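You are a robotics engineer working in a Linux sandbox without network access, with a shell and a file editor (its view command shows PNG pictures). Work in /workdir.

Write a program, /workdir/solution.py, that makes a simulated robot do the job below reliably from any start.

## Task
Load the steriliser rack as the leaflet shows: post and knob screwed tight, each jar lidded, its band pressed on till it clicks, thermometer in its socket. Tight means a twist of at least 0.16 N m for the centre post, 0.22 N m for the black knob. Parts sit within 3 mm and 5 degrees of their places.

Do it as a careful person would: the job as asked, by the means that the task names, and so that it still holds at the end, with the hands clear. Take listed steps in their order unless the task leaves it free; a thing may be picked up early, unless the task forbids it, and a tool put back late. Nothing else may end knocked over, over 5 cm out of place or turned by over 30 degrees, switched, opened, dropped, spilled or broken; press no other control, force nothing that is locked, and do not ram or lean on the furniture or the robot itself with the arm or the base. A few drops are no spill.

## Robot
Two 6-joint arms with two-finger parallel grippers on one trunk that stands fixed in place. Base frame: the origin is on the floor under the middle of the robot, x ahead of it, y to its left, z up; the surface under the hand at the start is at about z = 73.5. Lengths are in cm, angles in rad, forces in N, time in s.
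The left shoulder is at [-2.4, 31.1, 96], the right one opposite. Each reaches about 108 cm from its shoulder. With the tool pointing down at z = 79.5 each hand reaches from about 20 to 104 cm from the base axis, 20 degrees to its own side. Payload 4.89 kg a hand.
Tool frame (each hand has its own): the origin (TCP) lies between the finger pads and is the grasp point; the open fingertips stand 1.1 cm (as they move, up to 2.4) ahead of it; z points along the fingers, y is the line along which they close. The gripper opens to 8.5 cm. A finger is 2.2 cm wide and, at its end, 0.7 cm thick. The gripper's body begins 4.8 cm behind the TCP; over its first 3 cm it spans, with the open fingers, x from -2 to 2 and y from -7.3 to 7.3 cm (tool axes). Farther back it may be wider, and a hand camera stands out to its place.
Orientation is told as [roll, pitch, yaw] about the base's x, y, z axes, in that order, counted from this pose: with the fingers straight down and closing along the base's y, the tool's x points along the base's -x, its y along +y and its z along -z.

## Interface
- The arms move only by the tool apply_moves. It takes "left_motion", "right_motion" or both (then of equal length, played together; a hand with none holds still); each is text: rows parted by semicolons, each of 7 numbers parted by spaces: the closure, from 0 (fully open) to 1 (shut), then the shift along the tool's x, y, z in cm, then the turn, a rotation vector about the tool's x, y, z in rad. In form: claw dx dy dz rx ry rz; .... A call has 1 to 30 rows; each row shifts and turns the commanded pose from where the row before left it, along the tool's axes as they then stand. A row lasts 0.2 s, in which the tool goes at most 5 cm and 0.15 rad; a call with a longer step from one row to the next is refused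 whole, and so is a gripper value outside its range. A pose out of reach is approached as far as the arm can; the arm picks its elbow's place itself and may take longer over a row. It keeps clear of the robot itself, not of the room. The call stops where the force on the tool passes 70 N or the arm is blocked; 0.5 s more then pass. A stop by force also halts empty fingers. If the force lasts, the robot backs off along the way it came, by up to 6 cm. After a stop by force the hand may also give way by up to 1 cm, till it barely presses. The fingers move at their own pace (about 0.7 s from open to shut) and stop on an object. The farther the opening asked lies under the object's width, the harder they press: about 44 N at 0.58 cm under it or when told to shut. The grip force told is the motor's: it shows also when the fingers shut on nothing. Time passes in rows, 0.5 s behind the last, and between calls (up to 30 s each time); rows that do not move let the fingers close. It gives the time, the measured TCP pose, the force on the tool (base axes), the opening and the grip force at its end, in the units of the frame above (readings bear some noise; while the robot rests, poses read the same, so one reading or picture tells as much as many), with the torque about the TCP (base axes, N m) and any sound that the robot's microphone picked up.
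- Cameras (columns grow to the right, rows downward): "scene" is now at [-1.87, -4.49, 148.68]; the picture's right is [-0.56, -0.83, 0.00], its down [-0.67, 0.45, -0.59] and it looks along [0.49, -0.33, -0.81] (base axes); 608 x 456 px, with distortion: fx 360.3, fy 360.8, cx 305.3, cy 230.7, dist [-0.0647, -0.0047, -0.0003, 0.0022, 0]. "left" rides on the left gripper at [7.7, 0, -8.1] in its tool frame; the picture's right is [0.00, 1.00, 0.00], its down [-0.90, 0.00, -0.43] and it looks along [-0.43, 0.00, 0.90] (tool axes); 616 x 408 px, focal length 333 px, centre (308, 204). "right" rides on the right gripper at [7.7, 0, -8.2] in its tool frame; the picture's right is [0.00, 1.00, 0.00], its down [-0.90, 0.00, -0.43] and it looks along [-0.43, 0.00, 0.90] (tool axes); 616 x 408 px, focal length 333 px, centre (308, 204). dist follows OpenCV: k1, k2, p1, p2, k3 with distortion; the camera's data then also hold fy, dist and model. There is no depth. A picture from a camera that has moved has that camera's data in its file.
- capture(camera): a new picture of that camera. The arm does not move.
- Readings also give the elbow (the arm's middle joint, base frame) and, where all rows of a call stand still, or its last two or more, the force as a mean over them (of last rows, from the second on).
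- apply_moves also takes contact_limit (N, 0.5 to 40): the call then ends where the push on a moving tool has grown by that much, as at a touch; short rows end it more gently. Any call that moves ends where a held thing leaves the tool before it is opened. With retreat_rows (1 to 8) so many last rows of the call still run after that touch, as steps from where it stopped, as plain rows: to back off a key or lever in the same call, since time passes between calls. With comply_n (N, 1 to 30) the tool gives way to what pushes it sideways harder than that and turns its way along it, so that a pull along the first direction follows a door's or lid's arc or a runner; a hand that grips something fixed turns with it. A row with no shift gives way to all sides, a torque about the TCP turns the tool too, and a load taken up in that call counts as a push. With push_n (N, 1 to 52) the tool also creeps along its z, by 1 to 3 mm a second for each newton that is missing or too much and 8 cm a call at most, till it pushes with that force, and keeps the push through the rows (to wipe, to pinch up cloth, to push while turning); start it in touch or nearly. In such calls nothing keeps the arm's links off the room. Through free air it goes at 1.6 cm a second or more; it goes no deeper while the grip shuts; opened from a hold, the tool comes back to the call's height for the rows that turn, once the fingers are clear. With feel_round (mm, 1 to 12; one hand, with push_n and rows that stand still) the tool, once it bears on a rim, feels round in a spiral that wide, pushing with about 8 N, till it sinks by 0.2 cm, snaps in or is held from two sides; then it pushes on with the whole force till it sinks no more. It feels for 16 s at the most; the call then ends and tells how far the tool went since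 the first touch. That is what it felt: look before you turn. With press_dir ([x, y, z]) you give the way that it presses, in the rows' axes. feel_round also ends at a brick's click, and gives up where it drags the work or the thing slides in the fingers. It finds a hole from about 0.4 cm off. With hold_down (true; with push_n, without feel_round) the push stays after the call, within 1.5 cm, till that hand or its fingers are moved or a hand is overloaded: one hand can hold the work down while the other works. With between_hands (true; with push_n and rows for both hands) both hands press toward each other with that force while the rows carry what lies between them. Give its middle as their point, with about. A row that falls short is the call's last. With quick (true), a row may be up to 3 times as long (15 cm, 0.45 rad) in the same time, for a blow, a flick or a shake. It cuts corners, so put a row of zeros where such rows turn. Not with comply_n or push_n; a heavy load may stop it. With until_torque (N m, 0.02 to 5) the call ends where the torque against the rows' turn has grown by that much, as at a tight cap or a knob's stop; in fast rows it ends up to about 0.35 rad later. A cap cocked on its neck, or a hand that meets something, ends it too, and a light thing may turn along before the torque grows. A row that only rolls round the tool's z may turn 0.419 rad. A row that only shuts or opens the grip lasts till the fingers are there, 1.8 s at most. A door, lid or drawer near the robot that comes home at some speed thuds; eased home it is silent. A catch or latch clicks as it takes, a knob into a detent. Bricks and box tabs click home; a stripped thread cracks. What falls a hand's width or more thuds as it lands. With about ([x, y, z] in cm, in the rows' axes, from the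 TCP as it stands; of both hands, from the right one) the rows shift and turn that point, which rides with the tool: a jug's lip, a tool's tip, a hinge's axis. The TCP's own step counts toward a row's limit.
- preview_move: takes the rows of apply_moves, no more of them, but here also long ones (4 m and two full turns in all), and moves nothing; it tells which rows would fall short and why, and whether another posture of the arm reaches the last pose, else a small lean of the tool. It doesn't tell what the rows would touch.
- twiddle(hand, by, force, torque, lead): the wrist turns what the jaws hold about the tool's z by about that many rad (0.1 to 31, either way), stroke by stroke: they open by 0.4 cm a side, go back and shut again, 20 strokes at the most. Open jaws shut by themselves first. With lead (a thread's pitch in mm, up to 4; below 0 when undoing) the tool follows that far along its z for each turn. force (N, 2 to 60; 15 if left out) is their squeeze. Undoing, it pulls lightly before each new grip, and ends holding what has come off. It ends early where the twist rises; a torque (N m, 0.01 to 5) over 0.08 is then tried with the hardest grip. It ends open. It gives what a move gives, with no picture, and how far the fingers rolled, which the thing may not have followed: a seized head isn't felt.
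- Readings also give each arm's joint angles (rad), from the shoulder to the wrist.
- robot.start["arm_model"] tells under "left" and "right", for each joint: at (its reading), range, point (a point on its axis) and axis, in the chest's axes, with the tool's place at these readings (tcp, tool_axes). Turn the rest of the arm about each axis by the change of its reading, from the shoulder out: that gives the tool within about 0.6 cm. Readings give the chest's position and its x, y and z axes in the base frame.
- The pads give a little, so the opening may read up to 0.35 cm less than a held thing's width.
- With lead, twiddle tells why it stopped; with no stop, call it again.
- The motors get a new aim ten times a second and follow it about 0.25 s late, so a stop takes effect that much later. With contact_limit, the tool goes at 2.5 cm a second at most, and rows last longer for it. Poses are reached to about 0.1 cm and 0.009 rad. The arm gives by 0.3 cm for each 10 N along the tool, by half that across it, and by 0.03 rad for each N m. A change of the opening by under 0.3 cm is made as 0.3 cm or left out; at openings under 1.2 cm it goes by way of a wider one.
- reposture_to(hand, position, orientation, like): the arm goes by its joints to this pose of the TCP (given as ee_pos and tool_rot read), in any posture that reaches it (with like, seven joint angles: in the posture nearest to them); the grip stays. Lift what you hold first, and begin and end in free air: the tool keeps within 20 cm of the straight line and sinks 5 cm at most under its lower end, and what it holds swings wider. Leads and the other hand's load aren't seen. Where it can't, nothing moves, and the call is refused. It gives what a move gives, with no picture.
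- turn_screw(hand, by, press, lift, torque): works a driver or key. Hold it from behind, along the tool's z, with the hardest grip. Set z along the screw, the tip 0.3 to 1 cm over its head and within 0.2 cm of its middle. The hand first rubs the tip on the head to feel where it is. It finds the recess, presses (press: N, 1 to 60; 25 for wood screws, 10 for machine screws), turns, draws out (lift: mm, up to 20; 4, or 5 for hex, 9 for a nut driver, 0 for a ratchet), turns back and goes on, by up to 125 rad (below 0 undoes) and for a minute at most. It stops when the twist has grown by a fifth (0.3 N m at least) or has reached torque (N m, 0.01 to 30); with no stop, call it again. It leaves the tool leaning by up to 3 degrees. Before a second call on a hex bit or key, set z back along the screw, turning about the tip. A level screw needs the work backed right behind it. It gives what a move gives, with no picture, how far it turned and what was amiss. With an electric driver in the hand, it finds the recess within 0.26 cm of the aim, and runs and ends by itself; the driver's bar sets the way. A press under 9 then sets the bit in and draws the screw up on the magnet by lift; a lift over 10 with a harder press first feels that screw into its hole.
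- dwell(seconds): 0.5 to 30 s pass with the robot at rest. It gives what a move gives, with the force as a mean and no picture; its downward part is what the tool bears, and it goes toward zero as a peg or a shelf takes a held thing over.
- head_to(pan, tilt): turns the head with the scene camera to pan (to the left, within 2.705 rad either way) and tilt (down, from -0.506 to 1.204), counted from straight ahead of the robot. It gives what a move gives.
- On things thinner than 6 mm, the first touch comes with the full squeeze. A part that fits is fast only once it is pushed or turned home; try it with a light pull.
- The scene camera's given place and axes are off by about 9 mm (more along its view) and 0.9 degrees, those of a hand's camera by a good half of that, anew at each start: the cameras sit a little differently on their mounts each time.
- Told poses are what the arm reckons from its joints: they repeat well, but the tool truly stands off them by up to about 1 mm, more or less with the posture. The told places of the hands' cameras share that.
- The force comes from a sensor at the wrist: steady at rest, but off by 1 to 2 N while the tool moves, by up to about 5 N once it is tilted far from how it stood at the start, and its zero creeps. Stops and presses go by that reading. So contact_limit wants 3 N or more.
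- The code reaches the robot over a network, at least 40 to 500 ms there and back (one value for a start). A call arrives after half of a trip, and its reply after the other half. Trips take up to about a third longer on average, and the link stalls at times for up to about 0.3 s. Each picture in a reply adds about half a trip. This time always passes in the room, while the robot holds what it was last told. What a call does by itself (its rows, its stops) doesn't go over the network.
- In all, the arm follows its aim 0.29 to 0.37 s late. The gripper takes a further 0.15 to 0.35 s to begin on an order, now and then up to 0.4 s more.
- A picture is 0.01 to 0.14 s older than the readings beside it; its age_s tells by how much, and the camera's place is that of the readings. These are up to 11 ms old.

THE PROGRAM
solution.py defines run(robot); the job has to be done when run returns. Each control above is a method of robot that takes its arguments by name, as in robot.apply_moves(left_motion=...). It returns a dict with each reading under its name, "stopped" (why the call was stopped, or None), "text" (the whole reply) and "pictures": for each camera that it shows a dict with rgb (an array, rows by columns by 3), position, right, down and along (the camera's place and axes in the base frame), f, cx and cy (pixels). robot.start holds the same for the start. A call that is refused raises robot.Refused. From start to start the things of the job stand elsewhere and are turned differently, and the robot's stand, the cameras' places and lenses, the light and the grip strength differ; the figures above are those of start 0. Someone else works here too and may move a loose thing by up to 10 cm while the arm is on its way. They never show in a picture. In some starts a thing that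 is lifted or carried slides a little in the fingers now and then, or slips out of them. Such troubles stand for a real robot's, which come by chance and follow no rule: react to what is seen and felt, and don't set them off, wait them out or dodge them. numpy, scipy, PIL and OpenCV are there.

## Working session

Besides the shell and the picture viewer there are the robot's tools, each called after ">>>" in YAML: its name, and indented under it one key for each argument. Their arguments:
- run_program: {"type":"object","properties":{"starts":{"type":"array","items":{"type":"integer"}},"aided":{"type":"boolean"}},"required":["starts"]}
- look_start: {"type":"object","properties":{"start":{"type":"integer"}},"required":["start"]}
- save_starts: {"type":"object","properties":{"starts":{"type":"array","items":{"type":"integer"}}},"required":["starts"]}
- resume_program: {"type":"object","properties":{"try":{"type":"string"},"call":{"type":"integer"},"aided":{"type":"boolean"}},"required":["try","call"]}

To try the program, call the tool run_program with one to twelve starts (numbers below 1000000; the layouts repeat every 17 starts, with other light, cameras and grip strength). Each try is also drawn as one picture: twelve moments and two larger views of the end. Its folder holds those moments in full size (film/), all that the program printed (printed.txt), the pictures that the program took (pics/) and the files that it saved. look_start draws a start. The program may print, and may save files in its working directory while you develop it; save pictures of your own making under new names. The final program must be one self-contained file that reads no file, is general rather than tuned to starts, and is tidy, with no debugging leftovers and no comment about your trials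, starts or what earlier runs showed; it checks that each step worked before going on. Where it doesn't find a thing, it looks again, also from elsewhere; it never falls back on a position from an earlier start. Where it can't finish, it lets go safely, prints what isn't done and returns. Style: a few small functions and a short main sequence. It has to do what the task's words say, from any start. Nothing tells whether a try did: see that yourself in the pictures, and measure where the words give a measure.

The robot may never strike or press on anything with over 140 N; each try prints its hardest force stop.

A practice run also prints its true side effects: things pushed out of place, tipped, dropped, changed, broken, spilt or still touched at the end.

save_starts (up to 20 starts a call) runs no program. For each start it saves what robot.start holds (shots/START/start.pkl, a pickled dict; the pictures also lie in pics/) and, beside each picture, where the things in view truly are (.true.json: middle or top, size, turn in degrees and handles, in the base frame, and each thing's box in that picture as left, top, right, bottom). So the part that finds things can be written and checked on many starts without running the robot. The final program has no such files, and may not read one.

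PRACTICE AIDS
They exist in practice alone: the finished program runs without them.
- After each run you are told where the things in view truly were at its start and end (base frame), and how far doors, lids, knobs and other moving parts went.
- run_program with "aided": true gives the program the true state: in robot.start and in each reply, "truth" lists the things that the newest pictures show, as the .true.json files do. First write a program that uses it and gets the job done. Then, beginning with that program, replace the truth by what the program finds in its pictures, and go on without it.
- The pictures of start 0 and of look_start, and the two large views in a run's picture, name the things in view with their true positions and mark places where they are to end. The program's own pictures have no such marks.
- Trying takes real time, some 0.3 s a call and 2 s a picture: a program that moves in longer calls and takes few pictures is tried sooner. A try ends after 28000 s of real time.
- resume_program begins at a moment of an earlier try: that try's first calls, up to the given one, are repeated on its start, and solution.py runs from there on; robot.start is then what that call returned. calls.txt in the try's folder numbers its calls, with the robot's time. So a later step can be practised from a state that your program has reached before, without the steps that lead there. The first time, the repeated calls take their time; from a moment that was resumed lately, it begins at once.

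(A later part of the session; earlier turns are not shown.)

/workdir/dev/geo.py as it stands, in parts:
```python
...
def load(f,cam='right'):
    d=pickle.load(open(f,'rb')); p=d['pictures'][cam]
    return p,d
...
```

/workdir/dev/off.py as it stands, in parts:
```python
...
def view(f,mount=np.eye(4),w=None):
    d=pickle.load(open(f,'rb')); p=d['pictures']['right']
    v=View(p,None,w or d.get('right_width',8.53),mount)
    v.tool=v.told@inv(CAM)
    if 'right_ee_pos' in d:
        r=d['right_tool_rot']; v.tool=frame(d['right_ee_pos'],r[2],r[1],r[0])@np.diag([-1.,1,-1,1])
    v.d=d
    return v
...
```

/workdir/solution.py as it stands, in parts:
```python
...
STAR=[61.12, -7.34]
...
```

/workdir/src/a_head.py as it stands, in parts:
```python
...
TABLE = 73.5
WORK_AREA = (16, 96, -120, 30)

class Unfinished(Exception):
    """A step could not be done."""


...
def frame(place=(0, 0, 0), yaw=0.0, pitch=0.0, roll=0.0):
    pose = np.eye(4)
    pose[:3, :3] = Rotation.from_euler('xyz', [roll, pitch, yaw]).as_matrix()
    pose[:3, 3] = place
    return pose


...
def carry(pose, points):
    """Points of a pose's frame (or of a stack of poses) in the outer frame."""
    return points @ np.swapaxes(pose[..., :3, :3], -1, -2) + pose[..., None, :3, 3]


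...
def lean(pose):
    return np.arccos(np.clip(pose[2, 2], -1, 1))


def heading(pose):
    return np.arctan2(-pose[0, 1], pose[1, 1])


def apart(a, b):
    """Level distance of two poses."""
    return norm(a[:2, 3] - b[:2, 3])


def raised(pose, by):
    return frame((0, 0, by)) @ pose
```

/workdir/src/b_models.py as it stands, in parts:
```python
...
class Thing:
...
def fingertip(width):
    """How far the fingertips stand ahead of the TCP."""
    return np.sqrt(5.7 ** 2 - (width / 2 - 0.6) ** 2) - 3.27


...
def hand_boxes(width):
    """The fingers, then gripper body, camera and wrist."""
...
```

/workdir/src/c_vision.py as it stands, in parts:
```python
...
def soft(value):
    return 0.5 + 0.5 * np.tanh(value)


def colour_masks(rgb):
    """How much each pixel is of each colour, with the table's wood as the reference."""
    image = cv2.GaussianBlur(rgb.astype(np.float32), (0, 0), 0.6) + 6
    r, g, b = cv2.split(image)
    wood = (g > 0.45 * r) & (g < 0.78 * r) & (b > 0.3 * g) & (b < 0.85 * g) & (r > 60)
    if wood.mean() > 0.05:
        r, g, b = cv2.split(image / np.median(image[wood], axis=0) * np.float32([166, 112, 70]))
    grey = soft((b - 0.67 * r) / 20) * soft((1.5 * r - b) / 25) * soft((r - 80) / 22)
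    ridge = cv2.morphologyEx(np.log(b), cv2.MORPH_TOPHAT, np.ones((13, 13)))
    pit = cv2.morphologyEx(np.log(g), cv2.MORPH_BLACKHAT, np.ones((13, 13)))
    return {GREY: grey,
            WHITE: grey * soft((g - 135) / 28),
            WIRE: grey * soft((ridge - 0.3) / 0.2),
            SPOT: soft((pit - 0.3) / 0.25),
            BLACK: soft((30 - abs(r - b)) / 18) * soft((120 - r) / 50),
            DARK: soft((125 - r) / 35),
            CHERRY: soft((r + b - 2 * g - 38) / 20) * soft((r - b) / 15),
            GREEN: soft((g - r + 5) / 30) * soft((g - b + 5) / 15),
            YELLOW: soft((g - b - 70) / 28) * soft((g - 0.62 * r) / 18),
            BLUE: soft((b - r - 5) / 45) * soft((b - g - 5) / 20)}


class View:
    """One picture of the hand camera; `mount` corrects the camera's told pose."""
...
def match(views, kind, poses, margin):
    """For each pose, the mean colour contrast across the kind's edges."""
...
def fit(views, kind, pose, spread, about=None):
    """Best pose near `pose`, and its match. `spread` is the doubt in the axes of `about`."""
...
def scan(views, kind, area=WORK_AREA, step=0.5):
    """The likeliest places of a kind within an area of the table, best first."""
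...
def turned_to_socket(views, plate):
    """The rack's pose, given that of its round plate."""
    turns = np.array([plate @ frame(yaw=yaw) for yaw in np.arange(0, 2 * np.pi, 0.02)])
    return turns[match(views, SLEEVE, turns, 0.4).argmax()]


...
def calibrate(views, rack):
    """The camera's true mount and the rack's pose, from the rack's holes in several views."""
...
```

```bash
cd /workdir && python - <<'E'
s=open('src/c_vision.py').read()
s=s.replace("* soft((r - 80) / 22)\n","* soft((r - 80) / 22) * soft((r - g + 25) / 12)\n")
open('src/c_vision.py','w').write(s)
s=open('src/a_head.py').read()
s+='''def levelled(pose, least=0.25):
    """The pose turned about its axis till its y is level; upright if it hardly leans."""
    if lean(pose) < least:
        return frame(pose[:3, 3], heading(pose))
    return frame(pose[:3, 3], np.arctan2(pose[1, 2], pose[0, 2]), lean(pose))


'''
s=s.replace('''class Unfinished(Exception):
    """A step could not be done."""
''','''class Mishap(Exception):
    """An attempt went wrong and can be made again."""


class Unfinished(Exception):
    """A step could not be done."""
''')
open('src/a_head.py','w').write(s)
E
cat > src/d_hand.py <<'E'
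# ---------------------------------------------------------------- moving

FULL_WIDTH = 8.53
ARM_AXIS = np.array([6.0, -42.0])


def tool_pose(place, yaw=0.0, pitch=0.0, roll=0.0):
    return frame(place, yaw, pitch, roll) @ np.diag([-1.0, 1, -1, 1])


def camera_over(x, y, distance, yaw=0.0, pitch=0.44):
    """The tool pose from which the camera looks at a point of the table; by default straight down."""
    return tool_pose((x, y, TABLE), yaw, pitch) @ frame((0.43 * distance - 7.7, 0, 8.15 - 0.9 * distance))


def wrist(tool):
    """The right arm's bearing at a tool pose, and points along its wrist's links."""
    middle = tool[:3, 3] - 24.2 * tool[:3, 2]
    x, y = middle[:2] - ARM_AXIS
    bearing = np.arctan2(y, x) - np.arcsin(min(13.4 / np.hypot(x, y), 1))
    side = np.array([-np.sin(bearing), np.cos(bearing), 0])
    back = np.cross(side, tool[:3, 2])
    joint = middle + 10 * back / norm(back)
    return bearing, np.array([(middle + joint) / 2, joint, joint - 6.5 * side, joint - 13 * side])


def twist(tool):
    """How far the hand is turned from the middle of its range."""
    return (heading(tool) - wrist(tool)[0] + np.pi) % (2 * np.pi) - np.pi


def swing(start, goal):
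    """Poses from start to goal that turn the way the wrist's range allows."""
    yaws = [wrist(pose)[0] + twist(pose) for pose in (start, goal)]
    pitches = [np.arctan2(pose[2, 0], -pose[2, 2]) for pose in (start, goal)]
    shares = np.linspace(0, 1, 2 + int(abs(yaws[1] - yaws[0]) / 1.2))[1:-1]
    return [tool_pose(start[:3, 3] + s * (goal - start)[:3, 3], np.interp(s, (0, 1), yaws), np.interp(s, (0, 1), pitches))
            for s in shares] + [goal]


class Hand:
    """One arm with its gripper and camera. Every move is reckoned from the measured pose."""

    def __init__(self, robot, side):
        self.robot, self.side = robot, side
        self.mount = np.eye(4)
        self.closure = 0.0
        self.read(robot.start)

    def read(self, reply):
        roll, pitch, yaw = reply[f'{self.side}_tool_rot']
        self.pose = tool_pose(reply[f'{self.side}_ee_pos'], yaw, pitch, roll)
        self.width, self.squeeze = reply[f'{self.side}_width'], reply[f'{self.side}_grasp_force']
        self.stopped, self.text = reply.get('stopped'), reply.get('text', '')
        self.clicked = getattr(self, 'clicked', False) or 'snap' in self.text or 'click' in self.text

    def rows(self, goals, step=4.8, turn=0.145):
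        rows = []
        for start, goal in zip([self.pose, *goals], goals):
            change = inv(start) @ goal
            spin = Rotation.from_matrix(change[:3, :3]).as_rotvec()
            count = 1 + int(max(norm(change[:3, 3]) / step, norm(spin) / turn))
            rows += [[*Rotation.from_rotvec(-spin * i / count).apply(change[:3, 3] / count), *spin / count] for i in range(count)]
        return rows

    def motion(self, rows):
        return {f'{self.side}_motion': '; '.join(' '.join(f'{v:.5f}' for v in (self.closure, *row)) for row in rows)}

    def play(self, rows, **options):
        for first in range(0, len(rows), 30):
            self.read(self.robot.apply_moves(**self.motion(rows[first:first + 30]), **options))
            if self.stopped:
                return False
        return True

    def reaches(self, goals):
        try:
            return 'every row is in reach' in self.robot.preview_move(**self.motion(self.rows(goals, 100, 1.5)))['text']
        except self.robot.Refused:
            return False

    def move(self, *goals):
        """Moves through free air; true if it got there."""
        return self.play(self.rows(goals)) and norm((self.pose - goals[-1])[:3, 3]) < 1

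    def feel(self, goal, force=8, step=0.5):
        """Moves slowly and stops at a touch; true if there was none."""
        return self.play(self.rows([goal], step), contact_limit=force)

    def trim(self, goal):
        for _ in range(3):
            if norm((self.pose - goal)[:3, 3]) > 0.06 or norm((self.pose - goal)[:3, :3]) > 0.01:
                self.feel(goal)

    def push(self, force, **options):
        self.play([[0] * 6] * 8, push_n=force, **options)

    def open(self, width):
        self.closure = float(np.clip(1 - width / FULL_WIDTH, 0, 1))
        self.play([[0] * 6])

    def holds(self, width):
        return self.squeeze > 5 and abs(self.width - width) < 0.4

    def look(self):
        return View(self.robot.capture(camera=self.side)['pictures'][self.side], self.pose, self.width, self.mount)


E
cat > src/e_scene.py <<'E'
# ---------------------------------------------------------------- the table

CLEAR = 16.0
HIGH = TABLE + 38
PARTS = (STAR, JAR, LID, BAND, POST, KNOB, THERMOMETER)


class Scene:
    """What is known to be on the table. Loaded parts are kept in the rack's frame."""

    def __init__(self):
        self.rack = None
        self.fixed, self.loose, self.loaded = [], [], []
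        self.surveys = 0

    def points(self, without=None):
        racked = [Thing(RACK, self.rack), *(Thing(part.kind, self.rack @ part.pose) for part in self.loaded)]
        return np.vstack([thing.points() for thing in racked + self.fixed + self.loose if thing is not without])

    def front(self):
        """The x up to which the easels leave the table free."""
        return min([thing.pose[0, 3] for thing in self.fixed if thing.kind is EASEL], default=WORK_AREA[1] - 10)

    def has_room(self, thing):
        middle = thing.points().mean(0)[:2]
        gaps = [norm(other.points().mean(0)[:2] - middle) for other in self.loose if other.kind is not THERMOMETER]
        return (middle[0] < self.front() + 3 and norm(middle - self.rack[:2, 3]) > 10.4
                and (thing.kind is THERMOMETER or min(gaps, default=9) > 2.2))

    def of(self, kind):
        return [thing for thing in self.loose if thing.kind is kind]


def route(hand, scene, goal, hanging=2.5):
    """Up, across the free middle of the table, and on to a pose above the goal."""
    level = max(TABLE + CLEAR + hanging, goal[2, 3])
    up, over = raised(hand.pose, max(level - hand.pose[2, 3], 0)), raised(goal, level - goal[2, 3])
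    start, end = (frame((np.clip(pose[0, 3], 42, scene.front() - 9) - pose[0, 3], 0, 0)) @ pose for pose in (up, over))
    return [up, start, *swing(start, end), over]


def overview(hand, spots, distance):
    """Pictures straight down, taken from above everything."""
    views = []
    for x, y in spots:
        goal = camera_over(x, y, distance)
        up = raised(hand.pose, max(goal[2, 3] - hand.pose[2, 3], 0))
        hand.move(up, *swing(up, goal))
        views.append(hand.look())
    return views


def table_views(hand, scene):
    """Pictures of the whole table, from other places each time."""
    dx, dy = [(0, 0), (-5, 10), (4, -10)][scene.surveys % 3]
    scene.surveys += 1
    return overview(hand, np.add([(46, -88), (46, -48), (46, -8), (66, -8), (66, -48), (66, -88)], (dx, dy)), 50)


def measure(views, thing, doubt):
    """Fits a thing in the ways in which it can lie."""
    kind, pose = thing.kind, thing.pose
    if kind is THERMOMETER:
        pose, score = fit(views, kind, pose, doubt * np.array([1, 1, 1.5, 0.1, 0.15, 0]), pose @ frame((0, 0, 6.7)))
        return Thing(kind, levelled(pose)), score
    if kind is KNOB and len(views) > 1:
        free, score = fit(views, kind, pose, doubt * np.array([1, 1, 1, 0.4, 0.4, 0]), pose @ frame((0, 0, 1.1)))
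        middle = (free @ frame((0, 0, 1.1)))[:3, 3] - [0, 0, TABLE]
        if middle[2] > 1.4 and lean(free) > 0.3:
            return Thing(kind, levelled(free)), score
        pose = frame((*middle[:2], TABLE + 1.2 * (middle[2] > 1.6)))
    pose, score = fit(views, kind, pose, (doubt, doubt, 0, 0, 0, 0.08 * doubt * (len(kind.yaws) > 1)), frame(pose[:3, 3]))
    return Thing(kind, pose), score


def find_parts(views, scene):
    scene.loose = []
    for kind in PARTS:
        missing = kind.count - sum(part.kind is kind for part in scene.loaded)
        likely = [Thing(kind, pose) for pose, _ in scan(views, kind)] if missing else []
        found = [measure(views, thing, 0.6) for thing in likely if scene.has_room(thing)]
        for thing, score in sorted(found, key=lambda pair: -pair[1]):
            if score > kind.sure and len(scene.of(kind)) < missing and scene.has_room(thing):
                scene.loose.append(thing)


def find_fixtures(views, scene):
    """The easels, and the wooden block that the post stands on."""
    for pose, score in scan(views, EASEL):
        if score > EASEL.sure and all(apart(pose, other.pose) > 40 for other in scene.fixed):
            scene.fixed.append(Thing(EASEL, pose))
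    find_parts(views, scene)
    for post in scene.of(POST):
        turns = np.array([post.pose @ frame(yaw=yaw) @ frame((5.2, 0, -1.2)) for yaw in BLOCK.yaws])
        scene.fixed.append(Thing(BLOCK, turns[match(views, BLOCK, turns, 0.35).argmax()]))


def first_survey(hand, scene):
    """Finds the rack, calibrates the camera on it, and finds all other things."""
    for _ in range(3):
        views = table_views(hand, scene)
        plate, score = scan(views, PLATE)[0]
        if score < PLATE.sure / 2:
            continue
        close = []
        for dx, dy, yaw, pitch in [(-3, -9, -1.5, 0.1), (-6, 0, -1.4, 0.44), (0, 9, 0, 0), (0, -9, 0, 0.44), (-6, 0, 1.4, 0.44), (-3, 9, 1.5, 0.1)]:
            hand.move(*swing(hand.pose, camera_over(plate[0, 3] + dx, plate[1, 3] + dy, 35, yaw, pitch)))
            close.append(hand.look())
        solved = calibrate(close + views, turned_to_socket(close, plate))
        if solved:
            hand.mount, scene.rack = solved
            return find_fixtures([View(view.picture, view.tool, view.width, hand.mount) for view in views], scene)
    raise Unfinished('the rack was not found')


def find_rack(views, scene):
    rack, score = fit(views, RACK, scene.rack, (0.3, 0.3, 0, 0, 0, 0.02))
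    if score < RACK.sure:
        plate = frame((*scan(views, PLATE)[0][0][:2, 3], scene.rack[2, 3]))
        rack, score = fit(views, RACK, turned_to_socket(views, plate), (0.4, 0.4, 0, 0, 0, 0.02))
    if score > RACK.sure and abs(carry(rack, HOLES) - carry(scene.rack, HOLES)).max() > 0.2:
        scene.rack = rack


def survey(hand, scene):
    views = table_views(hand, scene)
    find_rack(views, scene)
    find_parts(views, scene)


E
cat > src/f_plan.py <<'E'
# ---------------------------------------------------------------- choosing a grip

ROUND = np.arange(0, 2 * np.pi, np.pi / 24)
FIFTHS = np.arange(5) * 2 * np.pi / 5
LEANS = (0, 0.3, -0.3)


@dataclass
class Grip:
    height: float           # where on the part's axis
    width: float
    reach: float            # how far the fingertips pass that place
    pitches: tuple = LEANS
    turns: tuple = tuple(ROUND)

    @property
    def opening(self):
        return self.width + 1.3


def grasps(thing, grip, pitch):
    """Tool poses that take a thing with the fingers closing level."""
    spot = (thing.pose @ frame((0, 0, grip.height)))[:3, 3]
    room = spot[2] - thing.points()[:, 2].min() - 0.25
    reach = min(grip.reach, (room - 1.1 * abs(np.sin(pitch))) / np.cos(pitch))
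    return [tool_pose(spot, heading(thing.pose) + turn, pitch) @ frame((0, 0, reach - fingertip(grip.width))) for turn in grip.turns]


def gaps(tool, width, points):
    """How near each piece of the hand and wrist comes to the points."""
    boxes = hand_boxes(width)[:, None].astype(np.float32)
    beyond = abs(carry(inv(tool), points).astype(np.float32) - boxes.mean(2)) - np.ptp(boxes, axis=2) / 2
    hand = norm(np.maximum(beyond, 0), axis=2) + np.minimum(beyond.max(2), 0)
    links = norm(points - wrist(tool)[1][:, None], axis=2) - 5.5
    return np.vstack([hand, links]).min(1)


def ranked(tools, width, points):
    """(cost, least gap, pose) of the tool poses that suit the arm, best first."""
    spot = tools[0][:3, 3]
    wanted = norm(points[:, :2] - spot[:2], axis=1) < 12 + 2 * np.maximum(points[:, 2] - spot[2], 0)
    points = np.vstack([points[wanted & (points[:, 2] > spot[2] - 5)], [spot - 50]])
    rated = []
    for tool in tools:
        if abs(twist(tool)) < 2.97 and norm(wrist(tool)[1][1, :2] - ARM_AXIS) > 21.5:
            near = gaps(tool, width, points)
            cost = np.exp(-np.maximum(near, -1.5) / 0.4).sum() + 0.03 * abs(twist(tool)) + 0.6 * abs(tool[2, 0])
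            rated.append((cost, near.min(), tool))
    return sorted(rated, key=lambda option: option[0])


def placings(target, held, turns):
    return [target @ frame(yaw=turn) @ inv(held) for turn in turns]


def first_in_reach(hand, scene, options):
    """The first of the ranked options whose tool pose the arm can get to."""
    for option in options[:25]:
        if hand.reaches([*route(hand, scene, raised(option[2], 7)), option[2]]):
            return option
    return None


def choose(hand, scene, things, grips, target=None, turns=ROUND):
    """(cost, least gap, tool pose, thing, grip) of the freest way to take one of the things to a target."""
    options, placing = [], {}
    for thing in things:
        others = scene.points(without=thing)
        for grip in grips:
            for pitch in grip.pitches:
                picks = ranked(grasps(thing, grip, pitch), grip.opening, others)
                if picks and target is not None and pitch not in placing:
                    places = ranked(placings(target, inv(picks[0][2]) @ thing.pose, turns), grip.opening, others)
                    placing[pitch] = places[0][0] if places else 99
                options += [(cost + placing.get(pitch, 0), gap, tool, thing, grip) for cost, gap, tool in picks[:12:2] or picks]
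    return first_in_reach(hand, scene, sorted(options, key=lambda option: option[0]))


E
python - <<'E'
import pickle
for s in range(17):
    d=pickle.load(open(f'/workdir/shots/{s}/start.pkl','rb')); print(s,d['left_ee_pos'],d['left_tool_rot'],d['right_ee_pos'],d['right_tool_rot'])
print(d.keys())
E
```

```text
0 [47.01, -6.36, 112.82] [0.0, 0.0, 0.0] [35.08, -89.01, 107.4] [0.004, -0.002, 0.0]
1 [38.02, -7.7, 113.23] [0.0, 0.0, 0.0] [36.21, -42.84, 112.26] [-0.002, -0.002, 0.002]
2 [55.9, -3.86, 103.59] [0.0, 0.0, 0.0] [35.08, -89.68, 112.07] [-0.002, -0.002, 0.0]
3 [38.36, -5.84, 112.25] [0.0, 0.0, 0.0] [40.12, -53.56, 107.63] [-0.002, 0.0, 0.002]
4 [55.73, -6.01, 102.54] [0.0, 0.0, 0.0] [34.96, -90.2, 108.82] [0.0, 0.0, 0.0]
5 [46.93, -6.5, 98.02] [0.0, 0.0, 0.0] [38.0, -51.86, 106.64] [-0.002, 0.0, 0.002]
6 [55.41, -8.08, 104.7] [0.0, 0.0, 0.0] [39.27, -47.92, 109.68] [0.002, 0.0, 0.002]
7 [55.96, -3.52, 108.78] [0.002, 0.0, 0.0] [20.68, -92.63, 108.69] [0.0, 0.0, 0.0]
8 [55.82, -5.03, 103.95] [0.0, 0.002, 0.002] [35.09, -89.18, 108.35] [0.0, 0.0, 0.0]
9 [55.95, -3.19, 103.93] [0.0, 0.0, 0.0] [36.99, -55.52, 106.31] [-0.001, 0.0, 0.002]
10 [46.87, -7.36, 108.8] [0.0, 0.0, 0.002] [45.13, -52.99, 108.95] [0.0, 0.0, 0.0]
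11 [47.42, -1.13, 111.43] [0.0, 0.0, 0.0] [20.81, -91.25, 112.22] [0.0, 0.0, 0.0]
12 [46.49, -9.3, 103.26] [0.0, 0.0, 0.0] [29.47, -76.87, 97.83] [-0.002, 0.0, 0.0]
13 [55.71, -5.75, 103.97] [0.0, 0.0, 0.0] [38.4, -47.5, 110.31] [0.0, 0.002, 0.002]
14 [37.99, -7.69, 107.91] [0.002, 0.0, -0.004] [20.74, -92.14, 106.76] [0.0, 0.0, 0.0]
15 [55.61, -6.8, 106.22] [0.0, 0.0, 0.002] [20.8, -91.71, 102.37] [0.0, 0.0, 0.0]
16 [55.75, -6.12, 107.51] [0.0, 0.0, 0.002] [20.8, -91.93, 106.21] [0.0, 0.0, 0.0]
dict_keys(['stopped', 'text', 'clock', 'left_ee_pos', 'left_tool_rot', 'left_ft_force', 'left_torque', 'left_width', 'left_grasp_force', 'left_joint angles', 'left_elbow', 'right_ee_pos', 'right_tool_rot', 'right_ft_force', 'right_torque', 'right_width', 'right_grasp_force', 'right_joint angles', 'right_elbow', 'chest position', 'chest axes', 'head pan, tilt', 'pictures', 'arm_model'])
```

```bash
cd /workdir && ls -la . src dev
```

```text
.:
total 72
drwxr-xr-x 10 agent agent  4096 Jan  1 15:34 .
drwxr-xr-x 22 root  root   4096 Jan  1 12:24 ..
drwxr-xr-x  2 agent agent  4096 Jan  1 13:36 data
drwxr-xr-x  2 agent agent  4096 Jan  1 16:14 dev
-rw-r--r--  1 agent agent 15925 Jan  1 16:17 main.py
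drwxr-xr-x  2 agent agent  4096 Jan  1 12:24 pics
drwxr-xr-x 29 agent agent  4096 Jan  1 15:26 runs
drwxr-xr-x 19 agent agent  4096 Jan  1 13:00 shots
-rw-r--r--  1 agent agent  7155 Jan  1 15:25 solution.py
drwxr-xr-x  2 agent agent  4096 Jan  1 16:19 src
drwxr-xr-x  3 agent agent  4096 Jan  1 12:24 start0
drwxr-xr-x  2 agent agent  4096 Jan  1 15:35 tmp

dev:
total 52
drwxr-xr-x  2 agent agent 4096 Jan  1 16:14 .
drwxr-xr-x 10 agent agent 4096 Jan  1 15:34 ..
-rw-r--r--  1 agent agent 2225 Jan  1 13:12 geo.py
-rw-r--r--  1 agent agent 1941 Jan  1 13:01 lib0.py
-rw-r--r--  1 agent agent 3003 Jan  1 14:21 lib1.py
-rw-r--r--  1 agent agent  315 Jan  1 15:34 mk.py
-rw-r--r--  1 agent agent  511 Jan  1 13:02 mont.py
-rw-r--r--  1 agent agent 1749 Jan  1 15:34 off.py
-rw-r--r--  1 agent agent  378 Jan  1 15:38 recal.py
-rw-r--r--  1 agent agent 1009 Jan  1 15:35 t_cal.py
-rw-r--r--  1 agent agent 1679 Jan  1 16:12 t_dim.py
-rw-r--r--  1 agent agent 1106 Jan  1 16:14 t_fit.py
-rw-r--r--  1 agent agent  707 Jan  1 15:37 t_scan.py

src:
total 48
drwxr-xr-x  2 agent agent 4096 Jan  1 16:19 .
drwxr-xr-x 10 agent agent 4096 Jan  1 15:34 ..
-rw-r--r--  1 agent agent 2175 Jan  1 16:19 a_head.py
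-rw-r--r--  1 agent agent 5996 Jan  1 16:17 b_models.py
-rw-r--r--  1 agent agent 8142 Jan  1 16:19 c_vision.py
-rw-r--r--  1 agent agent 4489 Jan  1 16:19 d_hand.py
-rw-r--r--  1 agent agent 5807 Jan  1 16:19 e_scene.py
-rw-r--r--  1 agent agent 3372 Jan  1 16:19 f_plan.py
```

```bash
cd /workdir && cat src/a_head.py src/b_models.py
```

```text
"""Load the steriliser rack as its leaflet shows, with the right arm and its hand camera.

Lengths are in cm. A pose is a 4 x 4 matrix. A part's own frame lies in the middle of its
foot, with z along its axis; the rack's x points from its socket to its stud.
"""
from dataclasses import dataclass
from functools import cached_property

import cv2
import numpy as np
from numpy.linalg import inv, norm
from scipy.optimize import least_squares
from scipy.spatial.transform import Rotation

TABLE = 73.5
WORK_AREA = (16, 96, -120, 30)


class Mishap(Exception):
    """An attempt went wrong and can be made again."""


class Unfinished(Exception):
    """A step could not be done."""


# ---------------------------------------------------------------- geometry

def frame(place=(0, 0, 0), yaw=0.0, pitch=0.0, roll=0.0):
    pose = np.eye(4)
    pose[:3, :3] = Rotation.from_euler('xyz', [roll, pitch, yaw]).as_matrix()
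    pose[:3, 3] = place
    return pose


def nudges(steps):
    """Poses for rows of a shift and a rotation vector."""
    poses = np.tile(np.eye(4), (len(steps), 1, 1))
    poses[:, :3, :3] = Rotation.from_rotvec(steps[:, 3:]).as_matrix()
    poses[:, :3, 3] = steps[:, :3]
    return poses


def carry(pose, points):
    """Points of a pose's frame (or of a stack of poses) in the outer frame."""
    return points @ np.swapaxes(pose[..., :3, :3], -1, -2) + pose[..., None, :3, 3]


def circle(radius, height, count, start=0.0):
    angles = start + np.arange(count) * 2 * np.pi / count
    return np.c_[radius * np.cos(angles), radius * np.sin(angles), np.full(count, float(height))]


def lean(pose):
    return np.arccos(np.clip(pose[2, 2], -1, 1))


def heading(pose):
    return np.arctan2(-pose[0, 1], pose[1, 1])


def apart(a, b):
    """Level distance of two poses."""
    return norm(a[:2, 3] - b[:2, 3])


def raised(pose, by):
    return frame((0, 0, by)) @ pose


def levelled(pose, least=0.25):
    """The pose turned about its axis till its y is level; upright if it hardly leans."""
    if lean(pose) < least:
        return frame(pose[:3, 3], heading(pose))
    return frame(pose[:3, 3], np.arctan2(pose[1, 2], pose[0, 2]), lean(pose))


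# ---------------------------------------------------------------- the things

GREY, WHITE, WIRE, SPOT, BLACK, DARK, CHERRY, GREEN, YELLOW, BLUE = range(10)
ALL, NEAR, FAR, SIDES = (-1, 1), (0, 1), (-1, 0), (-0.09, 0.09)


def edge(colour, points, normals, depth=1.0, arc=ALL):
    """Edge points with `colour` for `depth` behind their normals, seen on `arc` of the part."""
    normals = np.broadcast_to(normals, points.shape)
    return np.c_[points, normals, np.tile([colour, depth, *arc], (len(points), 1))]


def rim(colour, radius, height, count=36, at=(0, 0, 0), **kw):
    """A circular edge; a negative radius has the colour outside."""
    return edge(colour, circle(abs(radius), height, count) + at, circle(np.sign(radius), 0, count), **kw)


def wall(colour, radius, heights):
    """The two outlines of a cylinder."""
    return np.vstack([rim(colour, radius, h, depth=radius, arc=SIDES) for h in heights])


def lip(colour, radius, height, way):
    """The end of a cylinder, where it is turned to the camera."""
    return edge(colour, circle(radius, height, 24), circle(0.05, way, 24), 0.5, (0.75, 1))


def line(colour, start, end, normal, count):
    return edge(colour, np.linspace(start, end, count), normal)


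def rod(radius, low, high, at=(0, 0, 0)):
    """Points on a cylinder's side."""
    heights = np.linspace(low, high, 2 + int(high - low))
    return np.vstack([circle(radius, h, 6 + int(8 * radius)) for h in heights]) + at


def sheet(corner, one, other):
    """Points on a parallelogram."""
    one, other = (np.linspace((0, 0, 0), v, 2 + int(norm(v) / 1.2)) for v in (one, other))
    return (corner + one[:, None] + other).reshape(-1, 3)


@dataclass(eq=False)
class Kind:
    name: str
    edges: list           # what the camera matches
    body: list            # surface points, for keeping clear
    sure: float           # the match from which on it counts as seen
    count: int = 1
    yaws: tuple = (0.0,)  # the turns in which it looks different
    rest: tuple = (0, 0)  # height and pitch of its frame as it lies about

    def __post_init__(self):
        self.edges, self.body = np.vstack(self.edges), np.vstack(self.body)


POCKETS = circle(6.62, 1.2, 5)
RINGS = circle(6.57, 0, 5)
SOCKET = np.array([-9.3, 0, 1.2])
HOLES = np.vstack([circle(2.8, 1.2, 10, np.pi / 10), circle(9.7, 1.2, 40)])

PLATE = Kind('rack', [rim(GREY, 10.4, 1.15, 60)], [rod(10.4, 0, 3.4)], 0.4)
SLEEVE = Kind('socket', [rim(YELLOW, 0.8, 4.4, 24, SOCKET, depth=0.2)], [rod(0.8, 0, 4.5, SOCKET)], 0.2)
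RACK = Kind('rack', [PLATE.edges, SLEEVE.edges, *(rim(SPOT, 0.2, 0, 3, at, depth=0.2) for at in HOLES)],
            [PLATE.body, SLEEVE.body], 0.3)
POST = Kind('post', [rim(GREY, 1.27, 6.9, depth=0.4), rim(GREY, 0.42, 12.3, 12, depth=0.4), wall(GREY, 0.42, (11, 11.5, 12))],
            [rod(1.3, 0, 7.2), rod(0.45, 7, 12.4)], 0.25, rest=(1.2, 0))
JAR = Kind('jar', [rim(CHERRY, 1.85, 6.66, arc=FAR), rim(CHERRY, 1.95, 7.4, arc=NEAR)], [rod(2.9, 0, 5.8), rod(2.45, 6, 7.4)], 0.25, 5)
LID = Kind('lid', [rim(GREEN, 1.87, 0.79)], [rod(2.45, 0, 1.2), rod(0.9, 1, 3.1)], 0.25, 5)
BAND = Kind('band', [rim(YELLOW, -1.76, 1.6, 48, depth=0.4), rim(YELLOW, 2.75, 1.41, 16, depth=0.4)], [rod(2.9, 0, 1.6)], 0.3, 5)
STAR = Kind('star', [rim(BLUE, r, 0.28, 14, at, depth=0.4) for r in (-1.23, 2.22) for at in RINGS],
            [rod(1.25, 0, 2.6), *(rod(2.2, 0, 0.5, at) for at in RINGS)], 0.3,
            yaws=np.arange(0, 2 * np.pi / 5, 0.1))
KNOB = Kind('knob', [rim(BLACK, 1.58, 1.76, arc=FAR), rim(BLACK, 1.52, 0, arc=NEAR), wall(BLACK, 1.58, (0.4, 1, 1.6))],
            [rod(1.7, 0, 2.3)], 0.3)
THERMOMETER = Kind('thermometer', [wall(WIRE, 0.25, np.linspace(1, 11, 11)), lip(WIRE, 0.03, 0.1, -1),
                                   wall(GREY, 1.75, (12.3, 13)), lip(GREY, 1.8, 11.95, -1), lip(GREY, 1.8, 13.4, 1)],
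                   [rod(0.25, 0, 12), rod(1.8, 11.95, 13.4)], 0.35,
                   yaws=np.arange(0, 2 * np.pi, 0.08), rest=(0.15, 1.44))
BLOCK = Kind('block', [line(DARK, (-7, y, 0.6), (7, y, 0.6), (0, np.sign(y), 0), 10) for y in (-2.6, 2.6)]
             + [line(DARK, (x, -2, 0.6), (x, 2, 0.6), (np.sign(x), 0, 0), 4) for x in (-7.5, 7.5)]
             + [rim(SPOT, 0.45, 6, 12, (5.2, 0, 0), depth=0.45)],
             [sheet((-7.5, -2.6, 1.2), (15, 0, 0), (0, 5.2, 0)), rod(1.15, 1, 6, (5.2, 0, 0))], 0.15,
             yaws=np.arange(0, 2 * np.pi, 0.1))
EASEL = Kind('easel', [line(WHITE, (0, -20, 0.2), (0, 20, 0.2), (-1, 0, 0), 20)]
             + [line(WHITE, (0.6, y, 0.2), (2, y, 0.2), (0, np.sign(y), 0), 4) for y in (-21, 21)],
             [sheet((0, -21, 0), (4, 0, 7), (0, 42, 0)), sheet((4, -21, 7), (0, 0, 19.5), (0, 42, 0)),
              *(sheet((0.8, y, 0), (3.2, 0, 15), (0, 0.2, 0)) for y in (-12.7, 12.5))],
             0.5, 2, np.arange(-0.3, 0.31, 0.03))


@dataclass(eq=False)
class Thing:
    kind: Kind
    pose: np.ndarray

    def points(self):
        return carry(self.pose, self.kind.body)


def fingertip(width):
    """How far the fingertips stand ahead of the TCP."""
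    return np.sqrt(5.7 ** 2 - (width / 2 - 0.6) ** 2) - 3.27


def finger_boxes(width):
    """Corners (low, high) of pad, holder and linkage of both fingers, in the tool's frame."""
    y, tip = width / 2, fingertip(width)
    one = np.array([[(-1.1, y, tip - 3.8), (1.1, y + 0.7, tip)],
                    [(-0.9, y, tip - 3.8), (0.9, y + 1.35, tip - 0.5)],
                    [(-1.7, y - 0.2, -5.5), (1.7, y + 3.3, tip - 3.7)]])
    return np.vstack([one, np.sort(one * [1, -1, 1], axis=1)])


def hand_boxes(width):
    """The fingers, then gripper body, camera and wrist."""
    span = min(7.3, width / 2 + 4.6)
    return np.vstack([finger_boxes(width), [[(-2, -span, -9), (2, span, -4.8)],
                                            [(-3.8, -4.2, -19), (3.8, 4.2, -8)],
                                            [(3, -1.8, -12), (9.6, 1.8, -6.2)],
                                            [(-5.5, -5.5, -34), (5.5, 5.5, -19)]]])
```

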